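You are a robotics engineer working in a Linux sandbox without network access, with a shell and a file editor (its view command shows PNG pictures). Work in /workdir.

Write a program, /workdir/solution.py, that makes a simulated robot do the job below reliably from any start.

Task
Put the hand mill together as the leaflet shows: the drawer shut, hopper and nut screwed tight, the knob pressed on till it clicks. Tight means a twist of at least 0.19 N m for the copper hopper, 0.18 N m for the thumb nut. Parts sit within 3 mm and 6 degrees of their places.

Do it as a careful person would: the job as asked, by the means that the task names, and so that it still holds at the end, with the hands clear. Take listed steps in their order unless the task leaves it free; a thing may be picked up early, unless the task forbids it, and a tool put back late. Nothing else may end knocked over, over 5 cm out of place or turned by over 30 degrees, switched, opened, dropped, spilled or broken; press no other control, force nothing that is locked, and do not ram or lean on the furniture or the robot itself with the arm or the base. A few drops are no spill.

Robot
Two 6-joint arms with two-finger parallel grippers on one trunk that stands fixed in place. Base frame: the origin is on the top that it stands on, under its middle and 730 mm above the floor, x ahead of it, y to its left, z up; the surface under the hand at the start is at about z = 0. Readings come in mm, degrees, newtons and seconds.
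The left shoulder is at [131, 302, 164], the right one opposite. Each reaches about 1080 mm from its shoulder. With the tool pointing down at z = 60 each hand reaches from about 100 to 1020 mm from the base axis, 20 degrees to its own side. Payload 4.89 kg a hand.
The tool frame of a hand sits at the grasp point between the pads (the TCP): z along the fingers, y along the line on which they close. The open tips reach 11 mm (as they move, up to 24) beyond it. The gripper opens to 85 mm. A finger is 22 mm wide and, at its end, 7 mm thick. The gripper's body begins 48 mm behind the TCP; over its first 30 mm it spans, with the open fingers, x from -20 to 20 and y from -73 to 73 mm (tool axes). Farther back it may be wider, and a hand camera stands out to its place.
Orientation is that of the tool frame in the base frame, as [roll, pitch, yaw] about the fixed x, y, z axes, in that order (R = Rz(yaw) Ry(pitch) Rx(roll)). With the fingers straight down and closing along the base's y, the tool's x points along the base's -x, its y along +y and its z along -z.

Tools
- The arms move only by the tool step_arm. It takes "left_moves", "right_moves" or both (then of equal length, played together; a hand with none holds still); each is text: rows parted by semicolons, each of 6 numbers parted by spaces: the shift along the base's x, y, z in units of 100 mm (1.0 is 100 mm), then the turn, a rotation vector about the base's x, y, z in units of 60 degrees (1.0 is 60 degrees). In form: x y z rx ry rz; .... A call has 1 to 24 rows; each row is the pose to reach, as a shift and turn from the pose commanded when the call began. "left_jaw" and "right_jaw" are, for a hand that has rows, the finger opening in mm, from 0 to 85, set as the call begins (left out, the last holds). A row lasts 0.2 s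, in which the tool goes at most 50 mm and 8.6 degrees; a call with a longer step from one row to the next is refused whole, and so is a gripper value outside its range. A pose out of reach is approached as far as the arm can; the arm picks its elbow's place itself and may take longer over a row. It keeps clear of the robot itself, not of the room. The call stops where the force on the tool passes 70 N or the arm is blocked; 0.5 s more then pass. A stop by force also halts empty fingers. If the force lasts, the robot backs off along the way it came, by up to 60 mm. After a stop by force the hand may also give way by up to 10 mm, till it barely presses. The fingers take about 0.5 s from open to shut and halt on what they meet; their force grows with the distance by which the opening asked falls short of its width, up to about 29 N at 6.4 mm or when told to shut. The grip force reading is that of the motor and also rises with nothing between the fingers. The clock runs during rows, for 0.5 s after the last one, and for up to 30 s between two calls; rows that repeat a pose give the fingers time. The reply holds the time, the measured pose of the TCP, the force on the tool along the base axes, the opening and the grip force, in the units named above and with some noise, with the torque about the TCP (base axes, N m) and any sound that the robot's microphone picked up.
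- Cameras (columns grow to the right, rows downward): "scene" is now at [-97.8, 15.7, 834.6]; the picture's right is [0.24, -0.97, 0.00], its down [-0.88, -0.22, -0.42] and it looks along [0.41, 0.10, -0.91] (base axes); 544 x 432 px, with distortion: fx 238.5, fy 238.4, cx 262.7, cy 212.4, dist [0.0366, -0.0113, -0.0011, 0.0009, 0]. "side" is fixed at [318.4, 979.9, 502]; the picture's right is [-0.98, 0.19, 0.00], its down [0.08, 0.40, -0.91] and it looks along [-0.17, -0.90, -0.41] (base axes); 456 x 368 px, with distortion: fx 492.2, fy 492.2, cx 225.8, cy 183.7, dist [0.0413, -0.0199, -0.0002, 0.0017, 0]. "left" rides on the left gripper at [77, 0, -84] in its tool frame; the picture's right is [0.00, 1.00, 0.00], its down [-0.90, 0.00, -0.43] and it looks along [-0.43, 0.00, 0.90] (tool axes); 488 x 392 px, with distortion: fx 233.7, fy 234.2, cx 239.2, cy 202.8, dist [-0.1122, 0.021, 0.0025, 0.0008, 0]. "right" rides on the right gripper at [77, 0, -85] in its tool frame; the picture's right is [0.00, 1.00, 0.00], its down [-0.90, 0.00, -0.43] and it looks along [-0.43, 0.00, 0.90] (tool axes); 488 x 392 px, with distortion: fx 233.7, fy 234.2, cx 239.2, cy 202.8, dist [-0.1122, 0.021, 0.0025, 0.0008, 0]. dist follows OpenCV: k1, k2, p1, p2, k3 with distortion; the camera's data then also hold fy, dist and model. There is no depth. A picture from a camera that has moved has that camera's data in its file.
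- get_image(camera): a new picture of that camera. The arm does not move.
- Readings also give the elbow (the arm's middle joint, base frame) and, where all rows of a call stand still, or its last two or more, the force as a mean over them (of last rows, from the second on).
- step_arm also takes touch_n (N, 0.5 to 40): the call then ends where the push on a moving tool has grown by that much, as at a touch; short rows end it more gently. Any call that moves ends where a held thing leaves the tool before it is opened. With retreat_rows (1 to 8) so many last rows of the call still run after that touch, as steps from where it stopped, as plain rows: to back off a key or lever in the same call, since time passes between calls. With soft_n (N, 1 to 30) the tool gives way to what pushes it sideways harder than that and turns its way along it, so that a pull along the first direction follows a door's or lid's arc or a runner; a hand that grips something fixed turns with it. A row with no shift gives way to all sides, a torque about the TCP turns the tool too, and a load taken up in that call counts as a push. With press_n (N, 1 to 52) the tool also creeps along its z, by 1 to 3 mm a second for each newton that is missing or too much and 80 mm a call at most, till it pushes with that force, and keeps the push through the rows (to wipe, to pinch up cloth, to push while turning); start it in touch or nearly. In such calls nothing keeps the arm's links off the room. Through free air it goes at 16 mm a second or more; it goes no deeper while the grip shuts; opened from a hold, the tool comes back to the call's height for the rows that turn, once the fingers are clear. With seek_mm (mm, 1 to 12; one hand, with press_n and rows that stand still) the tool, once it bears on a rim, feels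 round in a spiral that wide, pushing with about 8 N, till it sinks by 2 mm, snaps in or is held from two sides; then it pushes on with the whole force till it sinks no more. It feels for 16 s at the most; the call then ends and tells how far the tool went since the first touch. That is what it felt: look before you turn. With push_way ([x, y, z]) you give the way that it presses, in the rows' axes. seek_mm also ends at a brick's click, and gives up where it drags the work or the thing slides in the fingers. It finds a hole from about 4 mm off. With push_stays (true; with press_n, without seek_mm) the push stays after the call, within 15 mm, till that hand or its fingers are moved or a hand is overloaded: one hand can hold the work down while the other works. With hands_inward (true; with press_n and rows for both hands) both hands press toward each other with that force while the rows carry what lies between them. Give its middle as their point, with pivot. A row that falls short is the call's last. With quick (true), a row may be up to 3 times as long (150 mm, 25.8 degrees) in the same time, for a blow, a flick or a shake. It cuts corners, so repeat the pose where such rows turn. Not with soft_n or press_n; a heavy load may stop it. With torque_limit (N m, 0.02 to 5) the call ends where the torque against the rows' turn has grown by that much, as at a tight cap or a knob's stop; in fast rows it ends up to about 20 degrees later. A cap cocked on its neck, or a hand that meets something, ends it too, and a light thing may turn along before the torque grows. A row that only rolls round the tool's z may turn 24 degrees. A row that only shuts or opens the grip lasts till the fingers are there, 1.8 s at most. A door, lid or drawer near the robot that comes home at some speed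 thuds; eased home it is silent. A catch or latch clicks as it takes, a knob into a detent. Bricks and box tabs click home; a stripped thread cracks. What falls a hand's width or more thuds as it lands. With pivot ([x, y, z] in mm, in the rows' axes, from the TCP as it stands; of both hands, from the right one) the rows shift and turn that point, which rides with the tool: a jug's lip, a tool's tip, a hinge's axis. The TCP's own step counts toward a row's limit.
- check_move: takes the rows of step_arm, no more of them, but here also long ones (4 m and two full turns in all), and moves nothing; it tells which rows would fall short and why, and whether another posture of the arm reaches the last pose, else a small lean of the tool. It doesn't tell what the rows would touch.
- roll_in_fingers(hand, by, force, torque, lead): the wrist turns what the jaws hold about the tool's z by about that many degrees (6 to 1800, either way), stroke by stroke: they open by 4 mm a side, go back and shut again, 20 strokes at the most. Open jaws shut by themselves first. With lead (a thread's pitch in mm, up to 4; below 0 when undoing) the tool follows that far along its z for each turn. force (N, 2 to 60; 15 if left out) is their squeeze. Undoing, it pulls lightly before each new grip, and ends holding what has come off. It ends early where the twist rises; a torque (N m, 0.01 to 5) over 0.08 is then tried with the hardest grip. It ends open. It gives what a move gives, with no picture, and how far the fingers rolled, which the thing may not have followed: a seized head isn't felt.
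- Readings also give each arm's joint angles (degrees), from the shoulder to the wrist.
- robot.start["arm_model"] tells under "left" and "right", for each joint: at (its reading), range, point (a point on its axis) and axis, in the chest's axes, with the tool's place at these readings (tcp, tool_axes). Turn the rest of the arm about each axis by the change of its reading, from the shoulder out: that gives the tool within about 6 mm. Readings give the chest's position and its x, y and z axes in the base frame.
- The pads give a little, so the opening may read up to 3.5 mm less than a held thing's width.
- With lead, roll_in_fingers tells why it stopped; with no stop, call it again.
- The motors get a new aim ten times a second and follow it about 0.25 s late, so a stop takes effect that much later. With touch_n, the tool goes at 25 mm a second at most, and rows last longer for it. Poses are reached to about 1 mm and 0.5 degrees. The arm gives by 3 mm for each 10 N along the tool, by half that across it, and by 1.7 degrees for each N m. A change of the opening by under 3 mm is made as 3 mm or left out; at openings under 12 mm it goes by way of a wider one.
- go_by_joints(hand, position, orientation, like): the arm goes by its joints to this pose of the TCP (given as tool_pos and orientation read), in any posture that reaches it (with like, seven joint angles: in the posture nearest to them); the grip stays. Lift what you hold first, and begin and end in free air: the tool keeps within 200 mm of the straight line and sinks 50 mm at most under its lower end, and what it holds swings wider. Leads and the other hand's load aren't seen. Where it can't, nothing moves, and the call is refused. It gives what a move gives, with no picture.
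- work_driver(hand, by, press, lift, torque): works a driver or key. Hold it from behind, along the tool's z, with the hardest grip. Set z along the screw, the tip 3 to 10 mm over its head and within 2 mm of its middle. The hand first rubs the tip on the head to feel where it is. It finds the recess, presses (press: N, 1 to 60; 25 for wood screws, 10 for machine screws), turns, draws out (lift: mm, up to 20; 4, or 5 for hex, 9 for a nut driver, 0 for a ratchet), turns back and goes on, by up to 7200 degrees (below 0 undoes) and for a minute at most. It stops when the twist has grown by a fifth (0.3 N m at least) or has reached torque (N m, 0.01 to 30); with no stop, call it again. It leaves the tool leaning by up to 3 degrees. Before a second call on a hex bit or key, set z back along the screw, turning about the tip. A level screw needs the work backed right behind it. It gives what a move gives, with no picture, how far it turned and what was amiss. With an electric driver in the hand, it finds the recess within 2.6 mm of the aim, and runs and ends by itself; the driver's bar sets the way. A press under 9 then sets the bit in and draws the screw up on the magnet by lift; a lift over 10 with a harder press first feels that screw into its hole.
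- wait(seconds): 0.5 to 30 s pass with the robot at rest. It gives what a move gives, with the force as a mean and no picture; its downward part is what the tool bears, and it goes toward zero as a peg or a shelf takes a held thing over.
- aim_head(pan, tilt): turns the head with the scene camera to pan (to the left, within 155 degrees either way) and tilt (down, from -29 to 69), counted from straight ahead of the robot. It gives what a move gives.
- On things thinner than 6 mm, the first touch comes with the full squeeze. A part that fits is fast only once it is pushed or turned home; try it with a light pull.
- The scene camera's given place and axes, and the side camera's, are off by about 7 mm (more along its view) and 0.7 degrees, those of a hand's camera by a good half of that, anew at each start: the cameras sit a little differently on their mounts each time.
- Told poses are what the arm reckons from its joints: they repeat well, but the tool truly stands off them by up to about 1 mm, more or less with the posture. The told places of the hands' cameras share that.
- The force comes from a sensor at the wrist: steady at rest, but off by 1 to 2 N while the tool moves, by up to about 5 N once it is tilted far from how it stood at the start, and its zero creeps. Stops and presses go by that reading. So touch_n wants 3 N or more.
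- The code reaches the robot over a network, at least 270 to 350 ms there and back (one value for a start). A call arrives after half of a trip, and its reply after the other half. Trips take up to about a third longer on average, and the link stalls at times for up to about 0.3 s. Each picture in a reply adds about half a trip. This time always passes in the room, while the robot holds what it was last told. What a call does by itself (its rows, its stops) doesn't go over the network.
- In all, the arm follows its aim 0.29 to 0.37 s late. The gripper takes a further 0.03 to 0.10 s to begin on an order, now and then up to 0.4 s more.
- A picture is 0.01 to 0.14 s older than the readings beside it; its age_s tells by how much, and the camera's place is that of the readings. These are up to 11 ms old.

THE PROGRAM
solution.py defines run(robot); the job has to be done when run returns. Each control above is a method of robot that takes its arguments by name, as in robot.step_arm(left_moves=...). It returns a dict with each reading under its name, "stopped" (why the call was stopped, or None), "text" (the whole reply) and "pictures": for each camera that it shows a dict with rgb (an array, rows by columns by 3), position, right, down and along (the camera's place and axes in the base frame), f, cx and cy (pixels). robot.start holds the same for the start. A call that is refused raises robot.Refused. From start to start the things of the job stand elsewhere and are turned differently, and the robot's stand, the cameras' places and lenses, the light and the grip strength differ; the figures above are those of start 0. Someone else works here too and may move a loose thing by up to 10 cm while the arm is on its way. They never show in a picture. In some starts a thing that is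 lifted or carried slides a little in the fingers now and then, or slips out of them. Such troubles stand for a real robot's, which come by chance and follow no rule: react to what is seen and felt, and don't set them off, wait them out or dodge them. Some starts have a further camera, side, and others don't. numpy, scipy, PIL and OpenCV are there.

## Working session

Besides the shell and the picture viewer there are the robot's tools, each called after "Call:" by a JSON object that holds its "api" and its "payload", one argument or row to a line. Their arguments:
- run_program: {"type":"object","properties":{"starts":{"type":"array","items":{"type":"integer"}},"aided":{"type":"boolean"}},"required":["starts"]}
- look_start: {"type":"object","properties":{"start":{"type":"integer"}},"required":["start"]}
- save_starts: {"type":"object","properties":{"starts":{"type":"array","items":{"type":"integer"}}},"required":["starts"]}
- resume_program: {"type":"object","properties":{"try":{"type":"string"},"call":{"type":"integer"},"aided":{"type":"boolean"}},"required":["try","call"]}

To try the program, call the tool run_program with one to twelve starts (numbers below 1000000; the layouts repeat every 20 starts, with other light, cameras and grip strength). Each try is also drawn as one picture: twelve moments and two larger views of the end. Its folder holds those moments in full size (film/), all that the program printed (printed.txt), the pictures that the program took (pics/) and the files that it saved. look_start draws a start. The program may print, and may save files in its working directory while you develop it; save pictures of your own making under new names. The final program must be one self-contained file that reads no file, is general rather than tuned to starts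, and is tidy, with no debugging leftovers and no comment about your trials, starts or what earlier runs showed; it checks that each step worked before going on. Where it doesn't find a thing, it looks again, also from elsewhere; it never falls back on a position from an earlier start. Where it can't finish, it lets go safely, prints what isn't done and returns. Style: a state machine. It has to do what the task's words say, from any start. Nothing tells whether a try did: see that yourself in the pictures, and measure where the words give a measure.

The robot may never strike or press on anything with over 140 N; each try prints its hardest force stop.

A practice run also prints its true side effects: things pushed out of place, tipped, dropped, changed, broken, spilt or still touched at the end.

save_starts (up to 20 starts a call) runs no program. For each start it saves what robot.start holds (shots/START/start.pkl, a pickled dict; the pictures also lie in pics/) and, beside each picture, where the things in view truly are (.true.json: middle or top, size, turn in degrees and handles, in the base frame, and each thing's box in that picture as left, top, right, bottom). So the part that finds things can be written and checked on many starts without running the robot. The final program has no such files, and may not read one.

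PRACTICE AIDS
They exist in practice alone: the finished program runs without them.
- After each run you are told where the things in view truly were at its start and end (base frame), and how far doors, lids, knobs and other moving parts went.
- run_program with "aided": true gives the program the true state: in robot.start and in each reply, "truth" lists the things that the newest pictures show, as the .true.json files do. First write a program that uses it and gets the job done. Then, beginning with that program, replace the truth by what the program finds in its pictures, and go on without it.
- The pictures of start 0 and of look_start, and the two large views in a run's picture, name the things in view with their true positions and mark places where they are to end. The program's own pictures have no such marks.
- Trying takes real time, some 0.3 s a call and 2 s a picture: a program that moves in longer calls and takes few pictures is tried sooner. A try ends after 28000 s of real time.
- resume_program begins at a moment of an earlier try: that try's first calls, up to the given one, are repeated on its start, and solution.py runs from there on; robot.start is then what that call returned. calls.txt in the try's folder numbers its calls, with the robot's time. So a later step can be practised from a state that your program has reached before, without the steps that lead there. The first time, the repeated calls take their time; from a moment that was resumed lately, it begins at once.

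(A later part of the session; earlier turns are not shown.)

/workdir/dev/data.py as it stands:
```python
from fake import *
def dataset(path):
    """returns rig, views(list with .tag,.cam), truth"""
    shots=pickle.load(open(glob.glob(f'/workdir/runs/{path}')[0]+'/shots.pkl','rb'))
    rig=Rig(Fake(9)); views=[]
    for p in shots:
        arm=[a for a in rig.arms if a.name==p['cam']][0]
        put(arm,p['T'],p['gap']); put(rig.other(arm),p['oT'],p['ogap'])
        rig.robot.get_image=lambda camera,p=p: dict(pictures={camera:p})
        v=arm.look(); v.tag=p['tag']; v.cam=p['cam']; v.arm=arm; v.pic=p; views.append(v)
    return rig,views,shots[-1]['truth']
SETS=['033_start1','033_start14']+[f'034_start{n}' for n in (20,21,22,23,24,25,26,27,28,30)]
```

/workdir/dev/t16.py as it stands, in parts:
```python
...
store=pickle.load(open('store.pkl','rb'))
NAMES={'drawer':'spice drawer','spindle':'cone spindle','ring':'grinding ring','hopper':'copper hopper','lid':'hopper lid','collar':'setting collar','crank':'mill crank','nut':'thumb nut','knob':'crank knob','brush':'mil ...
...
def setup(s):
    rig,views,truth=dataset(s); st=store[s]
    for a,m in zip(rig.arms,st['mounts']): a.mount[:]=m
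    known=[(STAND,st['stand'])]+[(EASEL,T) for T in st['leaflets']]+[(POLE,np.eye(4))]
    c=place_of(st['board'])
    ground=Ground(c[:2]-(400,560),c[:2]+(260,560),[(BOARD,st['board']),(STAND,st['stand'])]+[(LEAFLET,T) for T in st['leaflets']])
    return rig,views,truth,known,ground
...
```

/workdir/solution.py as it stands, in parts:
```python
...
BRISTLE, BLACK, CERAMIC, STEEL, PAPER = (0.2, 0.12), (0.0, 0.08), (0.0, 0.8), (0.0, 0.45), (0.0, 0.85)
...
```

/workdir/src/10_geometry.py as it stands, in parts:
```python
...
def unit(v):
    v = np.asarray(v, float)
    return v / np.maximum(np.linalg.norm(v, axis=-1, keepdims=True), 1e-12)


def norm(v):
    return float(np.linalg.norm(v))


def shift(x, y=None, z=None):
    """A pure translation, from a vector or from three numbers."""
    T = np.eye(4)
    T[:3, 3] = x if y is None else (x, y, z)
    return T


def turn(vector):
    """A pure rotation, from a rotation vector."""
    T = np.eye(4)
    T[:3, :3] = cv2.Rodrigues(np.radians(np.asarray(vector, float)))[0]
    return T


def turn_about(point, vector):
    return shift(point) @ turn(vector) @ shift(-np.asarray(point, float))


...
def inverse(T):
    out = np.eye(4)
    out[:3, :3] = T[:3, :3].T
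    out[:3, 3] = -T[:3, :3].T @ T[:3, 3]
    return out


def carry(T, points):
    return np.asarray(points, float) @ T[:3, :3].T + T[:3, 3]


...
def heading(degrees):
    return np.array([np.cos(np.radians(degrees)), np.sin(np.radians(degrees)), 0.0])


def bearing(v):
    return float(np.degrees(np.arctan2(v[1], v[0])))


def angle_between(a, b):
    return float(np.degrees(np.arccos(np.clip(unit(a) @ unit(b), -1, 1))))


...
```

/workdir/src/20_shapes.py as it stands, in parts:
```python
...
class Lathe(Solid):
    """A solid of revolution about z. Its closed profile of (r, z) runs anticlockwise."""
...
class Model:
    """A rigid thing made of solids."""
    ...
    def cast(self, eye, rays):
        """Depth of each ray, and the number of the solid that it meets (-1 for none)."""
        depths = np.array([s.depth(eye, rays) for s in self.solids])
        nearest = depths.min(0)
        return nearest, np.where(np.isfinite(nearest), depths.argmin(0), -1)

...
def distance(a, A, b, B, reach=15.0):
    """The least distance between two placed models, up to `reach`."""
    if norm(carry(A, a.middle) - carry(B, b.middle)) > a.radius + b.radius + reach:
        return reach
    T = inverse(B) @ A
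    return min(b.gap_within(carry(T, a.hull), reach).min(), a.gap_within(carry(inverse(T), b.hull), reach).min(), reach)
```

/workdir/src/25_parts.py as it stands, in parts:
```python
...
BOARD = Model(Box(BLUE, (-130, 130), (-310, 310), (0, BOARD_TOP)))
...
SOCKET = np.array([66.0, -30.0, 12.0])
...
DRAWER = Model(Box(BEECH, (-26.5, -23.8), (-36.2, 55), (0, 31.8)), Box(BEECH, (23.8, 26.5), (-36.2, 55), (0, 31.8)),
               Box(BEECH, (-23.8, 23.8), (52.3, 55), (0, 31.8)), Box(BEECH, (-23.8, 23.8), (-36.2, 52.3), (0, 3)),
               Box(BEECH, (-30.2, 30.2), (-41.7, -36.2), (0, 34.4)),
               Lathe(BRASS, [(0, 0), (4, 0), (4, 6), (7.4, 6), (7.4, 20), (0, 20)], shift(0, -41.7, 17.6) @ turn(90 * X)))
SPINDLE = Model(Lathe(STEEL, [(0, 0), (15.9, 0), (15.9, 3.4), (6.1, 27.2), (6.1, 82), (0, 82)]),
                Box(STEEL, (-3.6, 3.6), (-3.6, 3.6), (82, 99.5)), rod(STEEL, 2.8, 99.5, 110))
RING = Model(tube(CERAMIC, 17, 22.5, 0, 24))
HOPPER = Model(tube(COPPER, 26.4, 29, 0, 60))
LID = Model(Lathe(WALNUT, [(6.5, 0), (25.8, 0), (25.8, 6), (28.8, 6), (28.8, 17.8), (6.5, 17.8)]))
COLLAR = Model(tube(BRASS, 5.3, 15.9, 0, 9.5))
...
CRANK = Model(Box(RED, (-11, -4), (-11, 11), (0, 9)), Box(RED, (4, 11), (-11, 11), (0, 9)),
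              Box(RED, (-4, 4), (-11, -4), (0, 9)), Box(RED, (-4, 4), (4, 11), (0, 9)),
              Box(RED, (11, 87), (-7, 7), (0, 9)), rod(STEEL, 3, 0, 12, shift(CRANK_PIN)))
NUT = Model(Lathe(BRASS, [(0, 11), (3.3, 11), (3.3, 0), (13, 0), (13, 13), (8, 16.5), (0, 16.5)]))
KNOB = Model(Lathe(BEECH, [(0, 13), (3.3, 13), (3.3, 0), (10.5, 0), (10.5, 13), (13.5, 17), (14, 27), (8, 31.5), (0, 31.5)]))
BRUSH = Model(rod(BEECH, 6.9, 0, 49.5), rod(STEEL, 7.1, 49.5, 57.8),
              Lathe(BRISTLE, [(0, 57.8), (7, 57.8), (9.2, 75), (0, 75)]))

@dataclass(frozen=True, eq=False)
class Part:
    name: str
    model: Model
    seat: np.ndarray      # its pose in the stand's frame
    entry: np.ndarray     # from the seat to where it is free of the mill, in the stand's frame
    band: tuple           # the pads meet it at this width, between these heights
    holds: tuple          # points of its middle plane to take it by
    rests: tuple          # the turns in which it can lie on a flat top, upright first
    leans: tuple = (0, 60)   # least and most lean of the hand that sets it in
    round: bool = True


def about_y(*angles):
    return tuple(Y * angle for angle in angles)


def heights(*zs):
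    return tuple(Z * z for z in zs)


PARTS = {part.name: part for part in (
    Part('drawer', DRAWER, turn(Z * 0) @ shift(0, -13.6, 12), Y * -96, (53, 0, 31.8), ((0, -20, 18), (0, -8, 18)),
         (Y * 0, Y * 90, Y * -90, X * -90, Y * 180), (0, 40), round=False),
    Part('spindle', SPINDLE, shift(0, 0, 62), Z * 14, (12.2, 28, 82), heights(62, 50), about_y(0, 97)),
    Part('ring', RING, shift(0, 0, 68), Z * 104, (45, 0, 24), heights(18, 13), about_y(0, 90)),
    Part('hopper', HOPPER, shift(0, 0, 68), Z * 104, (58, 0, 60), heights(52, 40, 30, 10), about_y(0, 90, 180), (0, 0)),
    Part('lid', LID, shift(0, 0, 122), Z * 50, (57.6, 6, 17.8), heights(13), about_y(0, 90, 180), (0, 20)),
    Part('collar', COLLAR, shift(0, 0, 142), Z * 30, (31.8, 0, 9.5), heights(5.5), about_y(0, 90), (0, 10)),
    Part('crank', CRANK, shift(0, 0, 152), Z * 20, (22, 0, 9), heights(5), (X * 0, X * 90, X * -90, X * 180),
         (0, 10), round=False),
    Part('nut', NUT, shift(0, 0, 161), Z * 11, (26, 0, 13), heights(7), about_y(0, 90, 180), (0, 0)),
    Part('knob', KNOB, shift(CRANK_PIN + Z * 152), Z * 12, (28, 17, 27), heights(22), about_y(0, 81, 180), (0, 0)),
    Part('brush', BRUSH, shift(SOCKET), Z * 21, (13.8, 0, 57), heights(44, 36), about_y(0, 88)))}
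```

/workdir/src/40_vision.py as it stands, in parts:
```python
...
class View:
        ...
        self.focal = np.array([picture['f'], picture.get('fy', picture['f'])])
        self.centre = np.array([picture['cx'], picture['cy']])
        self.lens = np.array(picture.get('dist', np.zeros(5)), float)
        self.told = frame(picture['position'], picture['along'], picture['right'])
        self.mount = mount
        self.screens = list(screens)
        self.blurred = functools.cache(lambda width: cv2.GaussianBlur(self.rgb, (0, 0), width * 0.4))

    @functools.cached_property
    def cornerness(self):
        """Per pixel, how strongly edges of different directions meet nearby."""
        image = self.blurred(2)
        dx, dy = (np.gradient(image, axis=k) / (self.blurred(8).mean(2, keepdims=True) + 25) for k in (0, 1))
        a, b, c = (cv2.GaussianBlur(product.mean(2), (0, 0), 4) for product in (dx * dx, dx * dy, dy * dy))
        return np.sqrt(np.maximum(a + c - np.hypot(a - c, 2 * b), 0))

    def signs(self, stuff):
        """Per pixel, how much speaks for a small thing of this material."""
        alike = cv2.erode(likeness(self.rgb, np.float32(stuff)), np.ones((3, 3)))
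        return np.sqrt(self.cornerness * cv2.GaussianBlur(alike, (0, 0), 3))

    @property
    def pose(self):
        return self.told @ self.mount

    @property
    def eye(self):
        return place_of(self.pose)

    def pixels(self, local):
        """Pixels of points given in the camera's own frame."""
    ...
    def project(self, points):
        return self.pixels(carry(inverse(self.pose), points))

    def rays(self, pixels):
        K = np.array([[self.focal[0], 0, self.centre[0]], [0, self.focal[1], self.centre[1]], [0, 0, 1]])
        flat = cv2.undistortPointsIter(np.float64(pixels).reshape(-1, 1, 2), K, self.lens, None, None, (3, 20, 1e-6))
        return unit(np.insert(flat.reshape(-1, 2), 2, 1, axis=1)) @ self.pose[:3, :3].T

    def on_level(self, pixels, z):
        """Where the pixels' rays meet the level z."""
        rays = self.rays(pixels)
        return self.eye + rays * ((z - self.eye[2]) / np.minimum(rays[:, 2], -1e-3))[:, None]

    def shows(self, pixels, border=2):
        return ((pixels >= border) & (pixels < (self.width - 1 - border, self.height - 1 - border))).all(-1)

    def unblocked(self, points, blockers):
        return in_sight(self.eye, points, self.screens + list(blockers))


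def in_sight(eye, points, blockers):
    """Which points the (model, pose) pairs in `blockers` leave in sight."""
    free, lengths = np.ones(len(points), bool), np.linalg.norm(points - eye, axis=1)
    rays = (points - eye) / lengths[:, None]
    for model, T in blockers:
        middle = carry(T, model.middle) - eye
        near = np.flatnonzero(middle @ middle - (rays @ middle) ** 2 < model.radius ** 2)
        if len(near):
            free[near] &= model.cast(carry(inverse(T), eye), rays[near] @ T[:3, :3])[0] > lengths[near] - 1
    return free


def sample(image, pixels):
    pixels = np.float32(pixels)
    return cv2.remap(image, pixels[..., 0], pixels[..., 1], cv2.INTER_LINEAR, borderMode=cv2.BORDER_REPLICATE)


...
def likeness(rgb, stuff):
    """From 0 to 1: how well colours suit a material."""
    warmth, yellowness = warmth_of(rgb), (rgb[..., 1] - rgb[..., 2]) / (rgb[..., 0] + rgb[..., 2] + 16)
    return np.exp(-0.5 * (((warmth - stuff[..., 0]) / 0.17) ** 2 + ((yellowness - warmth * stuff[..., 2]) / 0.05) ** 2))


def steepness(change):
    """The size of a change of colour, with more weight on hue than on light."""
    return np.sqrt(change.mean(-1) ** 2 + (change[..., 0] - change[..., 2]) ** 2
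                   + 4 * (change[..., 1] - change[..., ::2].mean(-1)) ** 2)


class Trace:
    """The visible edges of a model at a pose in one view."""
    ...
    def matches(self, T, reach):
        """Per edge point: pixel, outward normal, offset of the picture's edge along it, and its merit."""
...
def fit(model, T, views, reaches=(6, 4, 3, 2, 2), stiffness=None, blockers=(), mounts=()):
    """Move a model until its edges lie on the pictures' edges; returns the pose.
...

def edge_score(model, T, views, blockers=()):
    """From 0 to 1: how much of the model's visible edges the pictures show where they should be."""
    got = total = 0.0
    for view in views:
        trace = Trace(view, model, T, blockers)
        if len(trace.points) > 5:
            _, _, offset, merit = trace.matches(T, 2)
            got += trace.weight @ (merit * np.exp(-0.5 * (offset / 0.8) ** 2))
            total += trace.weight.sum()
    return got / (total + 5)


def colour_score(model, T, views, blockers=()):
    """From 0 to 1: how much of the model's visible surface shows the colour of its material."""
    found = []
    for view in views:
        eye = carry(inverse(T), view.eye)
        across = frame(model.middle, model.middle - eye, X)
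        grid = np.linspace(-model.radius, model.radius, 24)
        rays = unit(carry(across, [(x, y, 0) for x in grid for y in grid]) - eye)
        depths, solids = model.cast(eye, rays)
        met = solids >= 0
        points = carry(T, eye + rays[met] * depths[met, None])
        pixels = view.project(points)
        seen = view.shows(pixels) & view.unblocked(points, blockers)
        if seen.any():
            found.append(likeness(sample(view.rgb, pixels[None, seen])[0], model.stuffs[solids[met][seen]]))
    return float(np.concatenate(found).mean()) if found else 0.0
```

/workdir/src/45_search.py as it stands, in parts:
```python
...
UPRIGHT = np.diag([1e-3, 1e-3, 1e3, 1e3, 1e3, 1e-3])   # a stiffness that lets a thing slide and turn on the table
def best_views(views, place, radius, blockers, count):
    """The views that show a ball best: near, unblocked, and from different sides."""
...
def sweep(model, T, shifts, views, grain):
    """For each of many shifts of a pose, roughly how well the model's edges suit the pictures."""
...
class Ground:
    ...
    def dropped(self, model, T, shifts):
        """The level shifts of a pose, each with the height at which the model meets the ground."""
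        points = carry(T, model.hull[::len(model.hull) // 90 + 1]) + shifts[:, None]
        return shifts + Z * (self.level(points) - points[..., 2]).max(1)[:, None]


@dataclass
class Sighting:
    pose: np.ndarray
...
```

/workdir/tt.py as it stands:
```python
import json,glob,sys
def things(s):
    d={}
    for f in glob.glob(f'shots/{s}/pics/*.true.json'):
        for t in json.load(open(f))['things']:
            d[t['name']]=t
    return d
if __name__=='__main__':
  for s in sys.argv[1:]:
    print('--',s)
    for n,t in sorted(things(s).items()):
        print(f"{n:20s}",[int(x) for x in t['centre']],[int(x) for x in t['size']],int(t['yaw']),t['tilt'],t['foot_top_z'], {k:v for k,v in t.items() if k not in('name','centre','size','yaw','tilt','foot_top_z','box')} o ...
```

View /tmp/a.png

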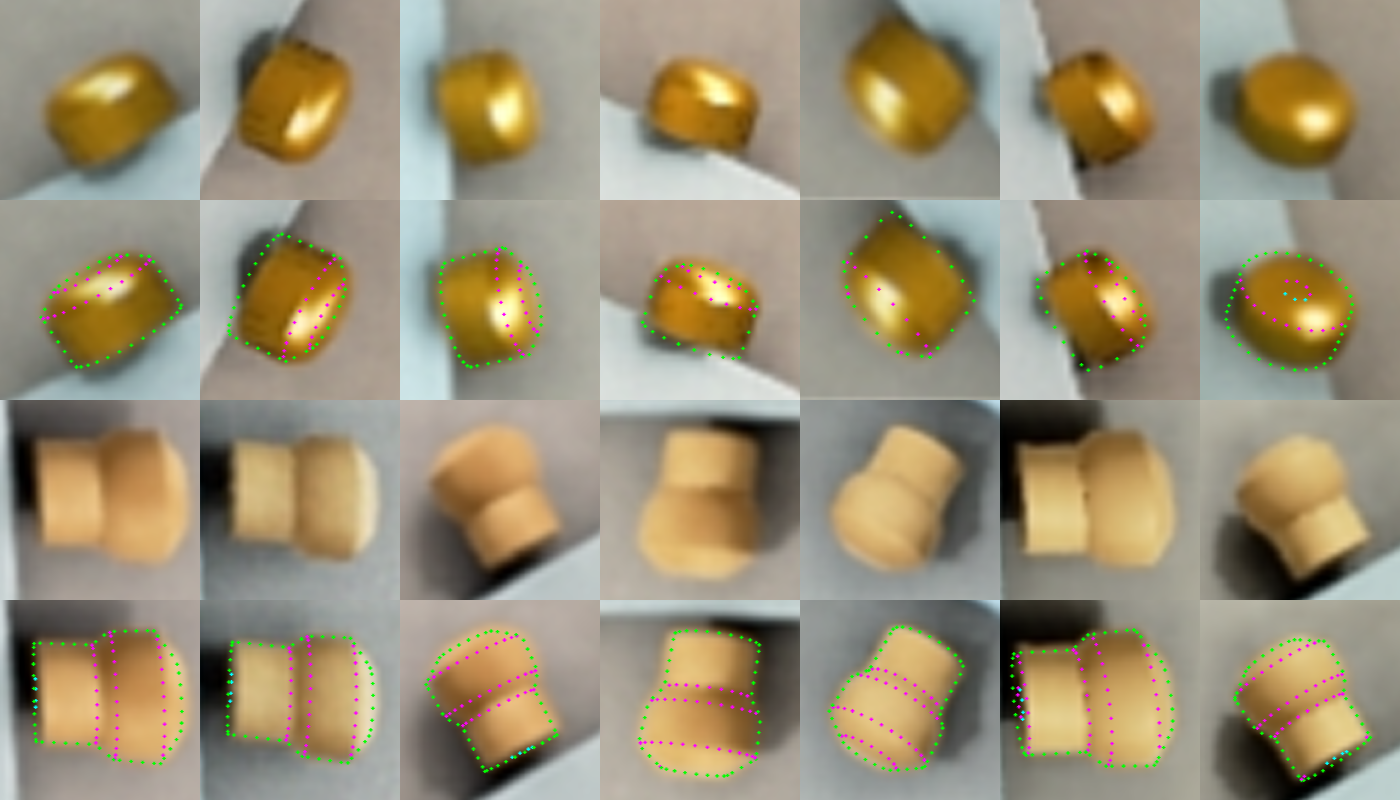

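```bash
cd /workdir
python3 - <<'EOF'
s=open('src/25_parts.py').read()
a=s.index("SPINDLE = "); b=s.index("RING = ")
s=s[:a]+'''SPINDLE = Model(Lathe(STEEL, [(0, 0), (15.9, 0), (15.9, 3.4), (6.1, 27.2), (6.1, 80), (4.3, 80), (4.3, 98),
                              (2.8, 98), (2.8, 110), (0, 110)]))
'''+s[b:]
a=s.index("@dataclass(frozen=True, eq=False)")
s=s[:a]+'''@dataclass(frozen=True, eq=False)
class Part:
    name: str
    model: Model
    seat: tuple        # where it belongs, in the stand's frame
    entry: tuple       # from the seat to where it is let go, to the mouth of its fit, and to free air
    band: tuple        # the pads meet it at this width, between these heights
    holds: tuple       # points of its middle plane to take it by
    rests: tuple       # the turns in which it can lie on a flat top, upright first
    round: bool = True
    blind: bool = False   # only a blind hole tells its underside from its top


def about_y(*angles):
    return tuple(Y * angle for angle in angles)


def heights(*zs):
    return tuple(Z * z for z in zs)


# In the order of the leaflet.
PARTS = {part.name: part for part in (
    Part('drawer', DRAWER, (0, -13.6, 12), tuple(np.array([(0, -41, 0.8), (0, -98, 0.8), (0, -98, 20)])),
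         (53, 0, 31.8), ((0, -20, 18),), (Y * 0, Y * 90, Y * -90, X * -90, Y * 180), round=False),
    Part('spindle', SPINDLE, (0, 0, 62), heights(0, 16, 26), (12.2, 28, 80), heights(62, 50), about_y(0, 97)),
    Part('ring', RING, (0, 0, 68), heights(0, 11, 114), (45, 0, 24), heights(18, 13), about_y(0, 90)),
    Part('hopper', HOPPER, (0, 0, 68), heights(6, 11, 114), (58, 0, 60), heights(52, 40), about_y(0, 90)),
    Part('lid', LID, (0, 0, 122), heights(0, 52, 62), (57.6, 6, 17.8), heights(13), about_y(0, 90, 180)),
    Part('collar', COLLAR, (0, 0, 142), heights(0, 32, 42), (31.8, 0, 9.5), heights(5.5), about_y(0, 90)),
    Part('crank', CRANK, (0, 0, 151.5), heights(0, 23, 33), (22, 0, 9), heights(5.5),
         (X * 0, X * 90, X * -90, X * 180), round=False),
    Part('nut', NUT, (0, 0, 160.5), heights(6, 14, 30), (26, 0, 13), heights(7), about_y(0, 90, 180), blind=True),
    Part('knob', KNOB, (80, 0, 160.5), heights(0, 15, 32), (28, 17, 27), heights(22), about_y(0, 81, 180)),
    Part('brush', BRUSH, tuple(SOCKET), heights(0, 24, 34), (13.8, 0, 57), heights(44, 36), about_y(0, 88)))}
'''
open('src/25_parts.py','w').write(s)

s=open('src/40_vision.py').read()
a=s.index("    @functools.cached_property"); b=s.index("    @property\n    def pose")
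s=s[:a]+s[b:]
a=s.index("def in_sight"); b=s.index("def sample")
s=s[:a]+'''def depths_to(things, eye, rays):
    """How far each ray goes before it meets one of the (model, pose) pairs."""
    depths = np.full(len(rays), np.inf)
    for model, T in things:
        middle = carry(T, model.middle) - eye
        near = np.flatnonzero(middle @ middle - (rays @ middle) ** 2 < model.radius ** 2)
        if len(near):
            depths[near] = np.minimum(depths[near], model.cast(carry(inverse(T), eye), rays[near] @ T[:3, :3])[0])
    return depths


'''+s[b:]
s=s.replace('''        return in_sight(self.eye, points, self.screens + list(blockers))
''','''        """Which points the robot and the (model, pose) pairs in `blockers` leave in sight."""
        sight = points - self.eye
        return depths_to(self.screens + list(blockers), self.eye, unit(sight)) > np.linalg.norm(sight, axis=1) - 1
''')
a=s.index("    def on_level"); b=s.index("    def shows")
s=s[:a]+s[b:]
a=s.index("def edge_score"); b=s.index("def colour_score")
s=s[:a]+'''def edge_score(model, T, views, blockers=(), credit=None):
    """From 0 to 1: how much of the model's visible edges the pictures show where they should be.

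    `credit` gives, for a view, how much an edge counts at each pixel.
    """
    got = total = 0.0
    for view in views:
        trace = Trace(view, model, T, blockers)
        if len(trace.points) > 5:
            pixels, normals, offset, merit = trace.matches(T, 2)
            found = (pixels + normals * offset[:, None])[:, None]
            across, along = (steepness(sample(view.blurred(2), found + step) - sample(view.blurred(2), found - step))[:, 0]
                             for step in (0.7 * normals[:, None], 0.7 * normals[:, None, ::-1] * (1, -1)))
            merit = merit ** 2 / (merit ** 2 + (0.4 * (1 - merit)) ** 2) * (across / np.hypot(across, along + 1e-6)) ** 6
            if credit:
                merit *= sample(credit(view), found)[:, 0]
            got += trace.weight @ (merit * np.exp(-0.5 * (offset / 1.2) ** 2))
            total += trace.weight.sum()
    return got / (total + 5)


'''+s[b:]
s+='''

def hole_score(model, T, views):
    """From 0 to 1: how well the pictures agree that the model's underside has a dark hole and its top has none."""
    votes = [0.5]
    spots = np.array([0 * Z] + [8 * heading(a) for a in range(0, 360, 30)])
    for view, (level, facing) in itertools.product(views, ((0, -1), (model.high[2], 1))):
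        points = carry(T, spots + Z * level)
        if angle_between(T[:3, 2] * facing, view.eye - points[0]) < 50 and view.unblocked(points[:1], ())[0]:
            light = sample(view.rgb, view.project(points)[None])[0, :, 0]
            dark = np.clip((0.85 - light[0] / (np.percentile(light[1:], 25) + 1)) / 0.25, 0, 1)
            votes += [dark if facing < 0 else 1 - dark] * 3
    return float(np.mean(votes))
'''
open('src/40_vision.py','w').write(s)

s=open('src/45_search.py').read()
a=s.index("@dataclass\nclass Sighting")
s=s[:a].rstrip('\n')+'''

    def rested(self, part, T):
        """The nearest pose in which a part lies flat on the ground; None if it is tilted far from all."""
        up = T[2, :3]
        spin = turn(Z * (bearing(up) - 180) * part.round)
        flat = min((carry(spin, turn(rest)[2, :3]) for rest in part.rests), key=lambda v: angle_between(v, up))
        if angle_between(flat, up) > 20:
            return None
        axis = unit(np.cross(T[:3, :3] @ flat, Z))
        T = turn_about(carry(T, part.model.middle), axis * angle_between(flat, up)) @ T
        return shift(self.dropped(part.model, T, np.zeros((1, 3)))[0]) @ T

    def bears_flat(self, part, T):
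        flat = self.rested(part, T)
        return flat is not None and abs(flat - T)[:3, :3].max() < 0.01 and abs(flat[2, 3] - T[2, 3]) < 0.5


@dataclass
class Sighting:
    pose: np.ndarray
    score: float
    views: list = ()


def best_of(sightings):
    return max(sightings, key=lambda sighting: sighting.score, default=Sighting(np.eye(4), 0.0))


def judged(model, T, views, blockers=(), credit=None):
    colour = min(colour_score(model, T, views, blockers) / 0.6, 1)
    return Sighting(T, edge_score(model, T, views, blockers, credit) * colour, views)


def scan(model, turns, place, reach, views, ground, blockers=(), stiffness=None, keep=3):
    """The likeliest poses of a model within `reach` of a place, starting from the given turns."""
    if not views:
        return []
    grain = np.clip(model.radius / 12, 3, 11)
    steps = np.arange(-(reach // grain), reach // grain + 1) * grain
    shifts = np.array([(x, y, 0) for x in steps for y in steps if np.hypot(x, y) <= reach])
    rough = []
    for R in turns:
        T = shift(place) @ R @ shift(-model.middle)
        lowered = ground.dropped(model, T, shifts)
        usual = Z * np.median(lowered[:, 2])
        scores = sweep(model, shift(usual) @ T, lowered - usual, views, grain)
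        rough.append(Sighting(shift(lowered[scores.argmax()]) @ T, scores.max()))
    rough.sort(key=lambda sighting: -sighting.score)
    first = round(np.clip(grain * views[0].focal[0] / norm(place - views[0].eye) * 1.2, 4, 14))
    return [fit(model, s.pose, views, (first, (first + 3) // 2, 2, 2), stiffness, blockers) for s in rough[:keep]]


def scan_upright(model, yaws, place, reach, views, ground):
    """The best sighting of a big thing that stands on the ground."""
    poses = scan(model, [turn(Z * yaw) for yaw in yaws], place, reach, views, ground, stiffness=UPRIGHT)
    return best_of(judged(model, T, views) for T in poses)


def turns_of(part, rests):
    """Turns near enough to every way in which a part can lie in these rests."""
    count = round(min(part.model.radius, 36))
    return [turn(Z * yaw) @ turn(rest) for rest in rests
            for yaw in ([0] if part.round and norm(rest) % 180 == 0 else np.arange(count) * 360 / count)]


class Backdrop:
    """What a view would show if there were nothing but the known things."""

    def __init__(self, view, things):
        self.view = view
        grid = np.stack(np.meshgrid(np.arange(1.0, view.width + 1, 3), np.arange(1.0, view.height + 1, 3)), -1)
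        self.shape, self.rays = grid.shape[:2], view.rays(grid)
        self.depths = np.full(len(self.rays), 2000.0)
        self.add(view.screens + things)

    def add(self, things):
        """Sets `bare`, the pixels of level ground, and `corners`, where unexplained edges meet there."""
        view = self.view
        self.depths = np.minimum(self.depths, depths_to(things, view.eye, self.rays))
        z = np.maximum(view.eye[2] + self.depths * self.rays[:, 2], 0).reshape(self.shape)
        high, low = ndimage.maximum_filter(z, 3), ndimage.minimum_filter(z, 3)
        self.bare = np.float32((high < 26) & (high - low < 2)).repeat(3, 0).repeat(3, 1)[:view.height, :view.width]
        scale = (0.3 + 0.7 * self.bare[..., None]) / (view.blurred(8).mean(2, keepdims=True) + 25)
        dx, dy = (np.gradient(view.blurred(2), axis=k) * scale for k in (0, 1))
        a, b, c = (cv2.GaussianBlur(product.mean(2), (0, 0), 4) for product in (dx * dx, dx * dy, dy * dy))
        self.corners = np.sqrt(np.maximum(a + c - np.hypot(a - c, 2 * b), 0))

    def signs(self, stuff):
        """Per pixel, how much speaks for a small thing of this material."""
        alike = cv2.erode(likeness(self.view.rgb, np.float32(stuff)), np.ones((3, 3)))
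        return np.sqrt(self.corners * cv2.GaussianBlur(alike, (0, 0), 3))


class Search:
    """Finds loose parts in a set of views."""

    SURE, LIKELY = 0.42, 0.22   # scores

    def __init__(self, ground, known):
        self.ground, self.known, self.backdrops = ground, list(known), {}
        self.points = ground.cells.reshape(-1, 3) + 10 * Z

    def add_views(self, views):
        self.backdrops.update({view: Backdrop(view, self.known) for view in views})

    def add_things(self, things):
        self.known += things
        for backdrop in self.backdrops.values():
            backdrop.add(things)

    def spots(self, parts, count):
        """For each part, the places where most is seen that has its colour and is not known yet."""
        shape = self.ground.cells.shape[:2]
        evidence, weights = np.zeros((len(parts), len(self.points))), np.full(len(self.points), 0.3)
        for view, backdrop in self.backdrops.items():
            pixels, distances = view.project(self.points), np.linalg.norm(self.points - view.eye, axis=1)
            seen = view.shows(pixels, 5)
            rows, columns = np.int32(pixels[seen, ::-1].T + 0.5)
            depths = ndimage.minimum_filter(backdrop.depths.reshape(backdrop.shape), 3)[rows // 3, columns // 3]
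            weight = (330 / distances[seen]) ** 2 * (depths > distances[seen] - 10)
            weights[seen] += weight
            for row, part in zip(evidence, parts):
                row[seen] += weight * backdrop.signs(part.model.main_stuff)[rows, columns]
        low = ndimage.maximum_filter(self.ground.cells[..., 2], 3).ravel() < 30
        for row, part in zip(evidence, parts):
            row = ndimage.gaussian_filter((row / weights * low).reshape(shape), 1.5).ravel() * low
            for _ in range(count):
                if row.max() > 0.03:
                    place = self.points[row.argmax()]
                    row[np.linalg.norm((self.points - place)[:, :2], axis=1) < part.model.radius + 10] = 0
                    yield part, place

    def judged(self, part, T, views):
        """Edges that known things may have caused count less, and a part can't lie inside another."""
        sighting = judged(part.model, T, views, self.known, lambda view: 0.5 + 0.5 * self.backdrops[view].bare)
        if part.blind:
            sighting.score *= 0.5 + 0.5 * hole_score(part.model, T, views)
        if any(distance(part.model, T, *placed, reach=0) < -5 for placed in self.known):
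            sighting.score *= 0.5
        return sighting

    def at(self, part, place, upright_only=False):
        """The best sighting of a part that covers this place."""
        model, found = part.model, []
        views = best_views(list(self.backdrops), place + Z * model.radius / 3, model.radius, self.known, 4)
        for rests in (part.rests[:1], part.rests[1:] + (Y * 40,) * part.round)[:1 if upright_only else 2]:
            for T in scan(model, turns_of(part, rests), place, model.radius, views, self.ground, self.known):
                free, flat = self.judged(part, T, views), self.ground.rested(part, T)
                free.score *= 0.85
                found.append(free)
                if flat is not None:
                    found.append(self.judged(part, fit(model, flat, views, (3, 2, 2), UPRIGHT, self.known), views))
        return best_of(found)

    def find(self, parts):
        """The best sighting of each part. Those that are sure become known things."""
        best = {part: Sighting(np.eye(4), 0.0) for part in parts}
        for count, upright_only, least in ((2, True, 0.55), (1, False, 0.5), (4, False, self.SURE)):
            tries = [(self.at(part, place, upright_only), part) for part, place in self.spots(parts, count)]
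            taken = []
            for sighting, part in sorted(tries, key=lambda pair: -pair[0].score):
                if part in parts and all(distance(part.model, sighting.pose, *placed) > -4 for placed in taken):
                    if sighting.score > least:
                        taken.append((part.model, sighting.pose))
                        parts = [other for other in parts if other is not part]
                        best[part] = sighting
                    elif least == self.SURE:
                        best[part] = best_of([best[part], sighting])
            if not parts:
                break
            self.add_things(taken)
        return best
'''
open('src/45_search.py','w').write(s)
EOF
cd dev; cat > t17.py <<'EOF'
from t16 import *
for s in sys.argv[1:] or SETS:
    rig,views,truth,known,ground=setup(s); t0=time.time()
    S=Search(ground,known+[(BOARD,store[s]['board'])]); S.add_views(views); t1=time.time()
    at=S.at; log=[]
    def spy(part,place,*a):
        r=at(part,place,*a); log.append((part.name,r)); return r
    S.at=spy
    F=S.find(list(PARTS.values())); row=[]
    for n,part in PARTS.items():
        t=truth[NAMES[n]]; c=np.array(t['centre'])
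        wrong=max([r.score for m,r in log if m==n and norm(carry(r.pose,part.model.middle)-c)>12] or [0])
        T=F[part].pose; d=norm(carry(T,part.model.middle)-c); tl=angle_between(T[:3,2],Z)
        bad=d>3.5 or min(abs(tl-t['tilt']),abs(180-tl-t['tilt']) if n in('ring','collar','hopper') else 99)>8
        row.append('%s %2.0f/%2.0f%s%s'%(n[:3],100*F[part].score,100*wrong,'' if ground.bears_flat(part,T) else '~',' !!d%.0f tilt %.0f vs %d'%(d,tl,t['tilt']) if bad else ''))
    print(s[-2:],'|'.join(row),'t%.0f+%.0f'%(t1-t0,time.time()-t1),flush=True)
EOF
export OMP_NUM_THREADS=1 OPENBLAS_NUM_THREADS=1
python3 t17.py 033_start1 033_start14 034_start20 034_start21 034_start22 034_start23 >o1 & python3 t17.py 034_start24 034_start25 034_start26 034_start27 034_start28 034_start30 >o2; wait; cat o1 o2
```

```text
t1 dra 57/ 6|spi 54/14|rin 65/12|hop 58/ 9|lid 61/11|col 52/17~|cra 51/ 0|nut 52/24|kno 55/19|bru 69/14 t2+53
14 dra 65/ 0|spi 55/35|rin 76/14|hop 64/ 7|lid 74/10|col 55/11~|cra 51/ 1|nut 44/26~ !!d4 tilt 6 vs 42|kno 57/19|bru  6/11 !!d258 tilt 0 vs 0 t2+72
20 dra 60/ 4|spi 13/26 !!d646 tilt 0 vs 0|rin 61/ 0~|hop 49/ 5|lid 75/ 8|col 40/18~|cra 45/ 1|nut 61/14|kno 58/16|bru 66/11 t2+130
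21 dra 65/ 4|spi 54/19|rin 67/10|hop 67/11|lid 71/ 8|col 53/20~|cra 59/ 0|nut 52/29|kno 56/23|bru 71/ 6 t2+20
22 dra 63/ 4|spi 50/21|rin 57/11|hop 59/ 8|lid 44/12~|col 51/22|cra 61/ 0|nut 52/25|kno 45/19|bru 72/ 7 t2+44
23 dra 61/ 0|spi 58/23|rin 66/ 0|hop 53/ 9|lid 69/ 9|col 50/19~|cra 61/ 0|nut 52/29|kno 61/18|bru 65/19 t2+44
24 dra 63/ 5|spi 62/22|rin 68/ 0|hop 46/10~|lid 69/ 7|col 66/20|cra 51/ 0|nut 58/29|kno 51/20|bru 76/ 6 t2+39
25 dra 66/ 4|spi 48/24|rin 70/12|hop 59/ 7|lid 78/ 6|col 44/13|cra 57/ 0|nut 27/21~ !!d5 tilt 46 vs 180|kno 74/17|bru 71/ 7 t2+46
26 dra 61/ 3|spi 57/17|rin 73/ 0|hop 55/10|lid 69/ 9|col 64/14|cra 57/ 0|nut 29/29~ !!d4 tilt 14 vs 178|kno 59/20|bru 67/ 9 t2+19
27 dra 59/ 3|spi 50/16|rin 70/ 0|hop 54/ 9|lid 73/11|col 41/15~|cra 56/ 0|nut 38/33~|kno 59/20|bru 67/16 t2+39
28 dra 62/ 0|spi 53/24|rin 63/15|hop 66/ 7|lid 81/11|col 39/15~|cra 50/ 0|nut 50/16|kno 73/19|bru 75/ 9 t2+54
30 dra 65/ 2|spi 19/28 !!d556 tilt 97 vs 0|rin 66/14|hop 49/ 6|lid 66/ 7|col 43/13~|cra 57/ 0|nut 32/16|kno 62/20|bru 68/ 8 t2+47
```

```bash
cd /workdir; python3 - <<'EOF'
s=open('src/45_search.py').read()
a=s.index("    def spots("); b=s.index("    def judged(self")
s=s[:a]+'''    def spots(self, part, height, count):
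        """The places where, at this height, most is seen that has a part's colour and is not known yet."""
        points = self.ground.cells.reshape(-1, 3) + height * Z
        evidence, weights = np.zeros(len(points)), np.full(len(points), 0.3)
        for backdrop in self.backdrops.values():
            seen, rows, columns, distances = backdrop.sees(points)
            weights[seen] += (330 / distances) ** 2
            evidence[seen] += (330 / distances) ** 2 * backdrop.signs(part.model.main_stuff)[rows, columns]
        low = ndimage.maximum_filter(self.ground.cells[..., 2], 3) < 30
        evidence = (ndimage.gaussian_filter((evidence / weights).reshape(low.shape) * low, 1.5) * low).ravel()
        for _ in range(count):
            if evidence.max() > 0.03:
                place = points[evidence.argmax()] - height * Z
                evidence[np.linalg.norm((points - place)[:, :2], axis=1) < part.model.radius + 10] = 0
                yield place

'''+s[b:]
s=s.replace('''        self.points = ground.cells.reshape(-1, 3) + 10 * Z
''','')
s=s.replace('''    def signs(self, stuff):
        """Per pixel, how much speaks for a small thing of this material."""
        alike = cv2.erode(likeness(self.view.rgb, np.float32(stuff)), np.ones((3, 3)))
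        return np.sqrt(self.corners * cv2.GaussianBlur(alike, (0, 0), 3))
''','''    def signs(self, stuff):
        """Per pixel, how much speaks for a small thing of this material."""
        alike = cv2.erode(likeness(self.view.rgb, np.float32(stuff)), np.ones((3, 3)))
        return np.sqrt(self.corners * cv2.GaussianBlur(alike, (0, 0), 3))

    def sees(self, points):
        """The numbers of the points that are in sight, with their rows, columns and distances."""
        pixels, distances = self.view.project(points), np.linalg.norm(points - self.view.eye, axis=1)
        seen = np.flatnonzero(self.view.shows(pixels, 5))
        rows, columns = np.int32(pixels[seen, ::-1].T + 0.5)
        free = ndimage.minimum_filter(self.depths.reshape(self.shape), 3)[rows // 3, columns // 3] > distances[seen] - 10
        return seen[free], rows[free], columns[free], distances[seen[free]]
''')
a=s.index("    def at(self")
s=s[:a]+'''    def at(self, part, place, rests, enough=1.0):
        """The best sighting of a part that covers this place, trying the rests until a score is enough."""
        model, best = part.model, best_of([])
        views = best_views(list(self.backdrops), place + Z * model.radius / 2, model.radius, self.known, 4)
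        for rest in rests:
            for T in scan(model, turns_of(part, rest), place, model.radius, views, self.ground, self.known, keep=2):
                free, flat = self.judged(part, T, views), self.ground.rested(part, T)
                free.score *= 0.85
                best = best_of([best, free])
                if flat is not None and free.score > 0.1:
                    flat = fit(model, flat, views, (3, 2, 2), UPRIGHT, self.known)
                    best = best_of([best, self.judged(part, flat, views)])
            if best.score > enough:
                break
        return best

    def best(self, part, thorough):
        """The best sighting of a part anywhere. Unless thorough, it is only looked for upright."""
        top, best = part.model.high[2], best_of([])
        tries = [(place, part.rests[:1]) for place in self.spots(part, top - 6, 4)] if top > 100 else []
        rests = part.rests + (Y * 40,) * part.round if thorough else part.rests[:1]
        for place, rests in tries + [(place, rests) for place in self.spots(part, 10, 5 if thorough else 2)]:
            best = best_of([best, self.at(part, place, rests, self.PLAIN)])
            if best.score > (self.SURE if thorough else self.PLAIN):
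                break
        return best

    def find(self, parts):
        """The best sighting of each part. Those that are sure become known things."""
        found = {}
        for thorough, least in ((False, self.PLAIN), (True, self.SURE)):
            for part in sorted(parts, key=lambda part: part.model.main_stuff == STEEL or -part.model.radius):
                if part not in found or found[part].score <= self.PLAIN:
                    found[part] = self.best(part, thorough)
                    if found[part].score > least:
                        self.add_things([(part.model, found[part].pose)])
        return found
'''
s=s.replace("SURE, LIKELY = 0.42, 0.22   # scores","PLAIN, SURE, LIKELY = 0.48, 0.38, 0.2   # scores")
s=s.replace('''def turns_of(part, rests):
    """Turns near enough to every way in which a part can lie in these rests."""
    count = round(min(part.model.radius, 36))
    return [turn(Z * yaw) @ turn(rest) for rest in rests
            for yaw in ([0] if part.round and norm(rest) % 180 == 0 else np.arange(count) * 360 / count)]
''','''def turns_of(part, rest):
    """Turns near enough to every way in which a part can lie in this rest."""
    count = 1 if part.round and norm(rest) % 180 == 0 else round(min(part.model.radius * 0.7, 36))
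    return [turn(Z * yaw) @ turn(rest) for yaw in np.arange(count) * 360 / count]
''')
s=s.replace('''        """Sets `bare`, the pixels of level ground, and `corners`, where unexplained edges meet there."""
        view = self.view
        self.depths = np.minimum(self.depths, depths_to(things, view.eye, self.rays))
''','''        """Sets `bare`, the pixels of level ground, and `corners`, where unexplained edges meet."""
        view = self.view
        self.depths = np.minimum(self.depths, depths_to(things, view.eye, self.rays))
''')
open('src/45_search.py','w').write(s)
EOF
cd dev; export OMP_NUM_THREADS=1 OPENBLAS_NUM_THREADS=1
python3 t17.py 033_start1 033_start14 034_start20 034_start21 034_start22 034_start23 >o1 & python3 t17.py 034_start24 034_start25 034_start26 034_start27 034_start28 034_start30 >o2; wait; cat o1 o2; cd ..; python3 tt.py 14 | grep brush
```

```text
t1 dra 57/ 4|spi 54/25|rin 65/ 0|hop 58/ 9|lid 61/ 0|col 54/17~|cra 51/ 0|nut 52/26|kno 55/ 9|bru 69/14 t2+27
14 dra 65/ 0|spi 55/33|rin 76/ 0|hop 66/ 7|lid 74/ 0|col 55/12~|cra 51/ 0|nut 41/26~ !!d2 tilt 50 vs 42|kno 54/ 0|bru 69/12 t2+26
20 dra 60/ 4|spi 50/ 0|rin 54/ 0~|hop 49/ 5|lid 75/ 0|col 50/18~|cra 45/ 0|nut 61/ 0|kno 58/18|bru 66/14 t2+40
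21 dra 65/ 4|spi 54/19|rin 67/ 0|hop 67/11|lid 71/ 0|col 53/20~|cra 53/ 0|nut 52/14|kno 56/ 6|bru 71/ 6 t2+19
22 dra 63/ 4|spi 44/20|rin 64/ 0|hop 59/ 8|lid 44/ 3~|col 51/22|cra 61/ 0|nut 52/ 0|kno 45/ 9|bru 72/ 6 t2+22
23 dra 60/ 0|spi 56/ 0|rin 66/ 0|hop 53/ 9|lid 69/ 0|col 49/19~|cra 61/ 0|nut 52/ 0|kno 61/ 0|bru 65/11 t2+12
24 dra 63/ 3|spi 62/ 0|rin 68/ 0|hop 46/10~|lid 69/ 0|col 66/ 0|cra 51/ 0|nut 58/ 0|kno 50/ 4|bru 76/ 6 t2+18
25 dra 66/ 3|spi 48/24|rin 70/ 0|hop 59/ 7|lid 77/ 0|col 44/14|cra 57/ 0|nut 41/20|kno 73/ 0|bru 71/ 7 t2+23
26 dra 61/ 0|spi 57/ 0|rin 73/ 0|hop 55/10|lid 69/ 0|col 65/ 0|cra 57/ 0|nut 29/ 2~|kno 59/ 0|bru 67/ 9 t2+13
27 dra 59/ 0|spi 49/ 0|rin 68/ 0|hop 54/ 9|lid 73/ 0|col 41/10~|cra 56/ 0|nut 36/32|kno 57/ 0|bru 67/15 t2+15
28 dra 62/ 0|spi 53/ 0|rin 63/ 0|hop 66/ 7|lid 81/ 0|col 41/14~|cra 49/ 0|nut 50/ 0|kno 69/ 0|bru 75/ 4 t2+12
30 dra 65/ 1|spi 52/ 0|rin 66/ 0|hop 49/ 6|lid 66/ 0|col 43/14~|cra 57/ 0|nut 36/16|kno 62/ 7|bru 73/ 7 t2+20
mill brush           [190, -318, 51] [19, 19, 77] -90 0 [12.0, 89.0] 
```

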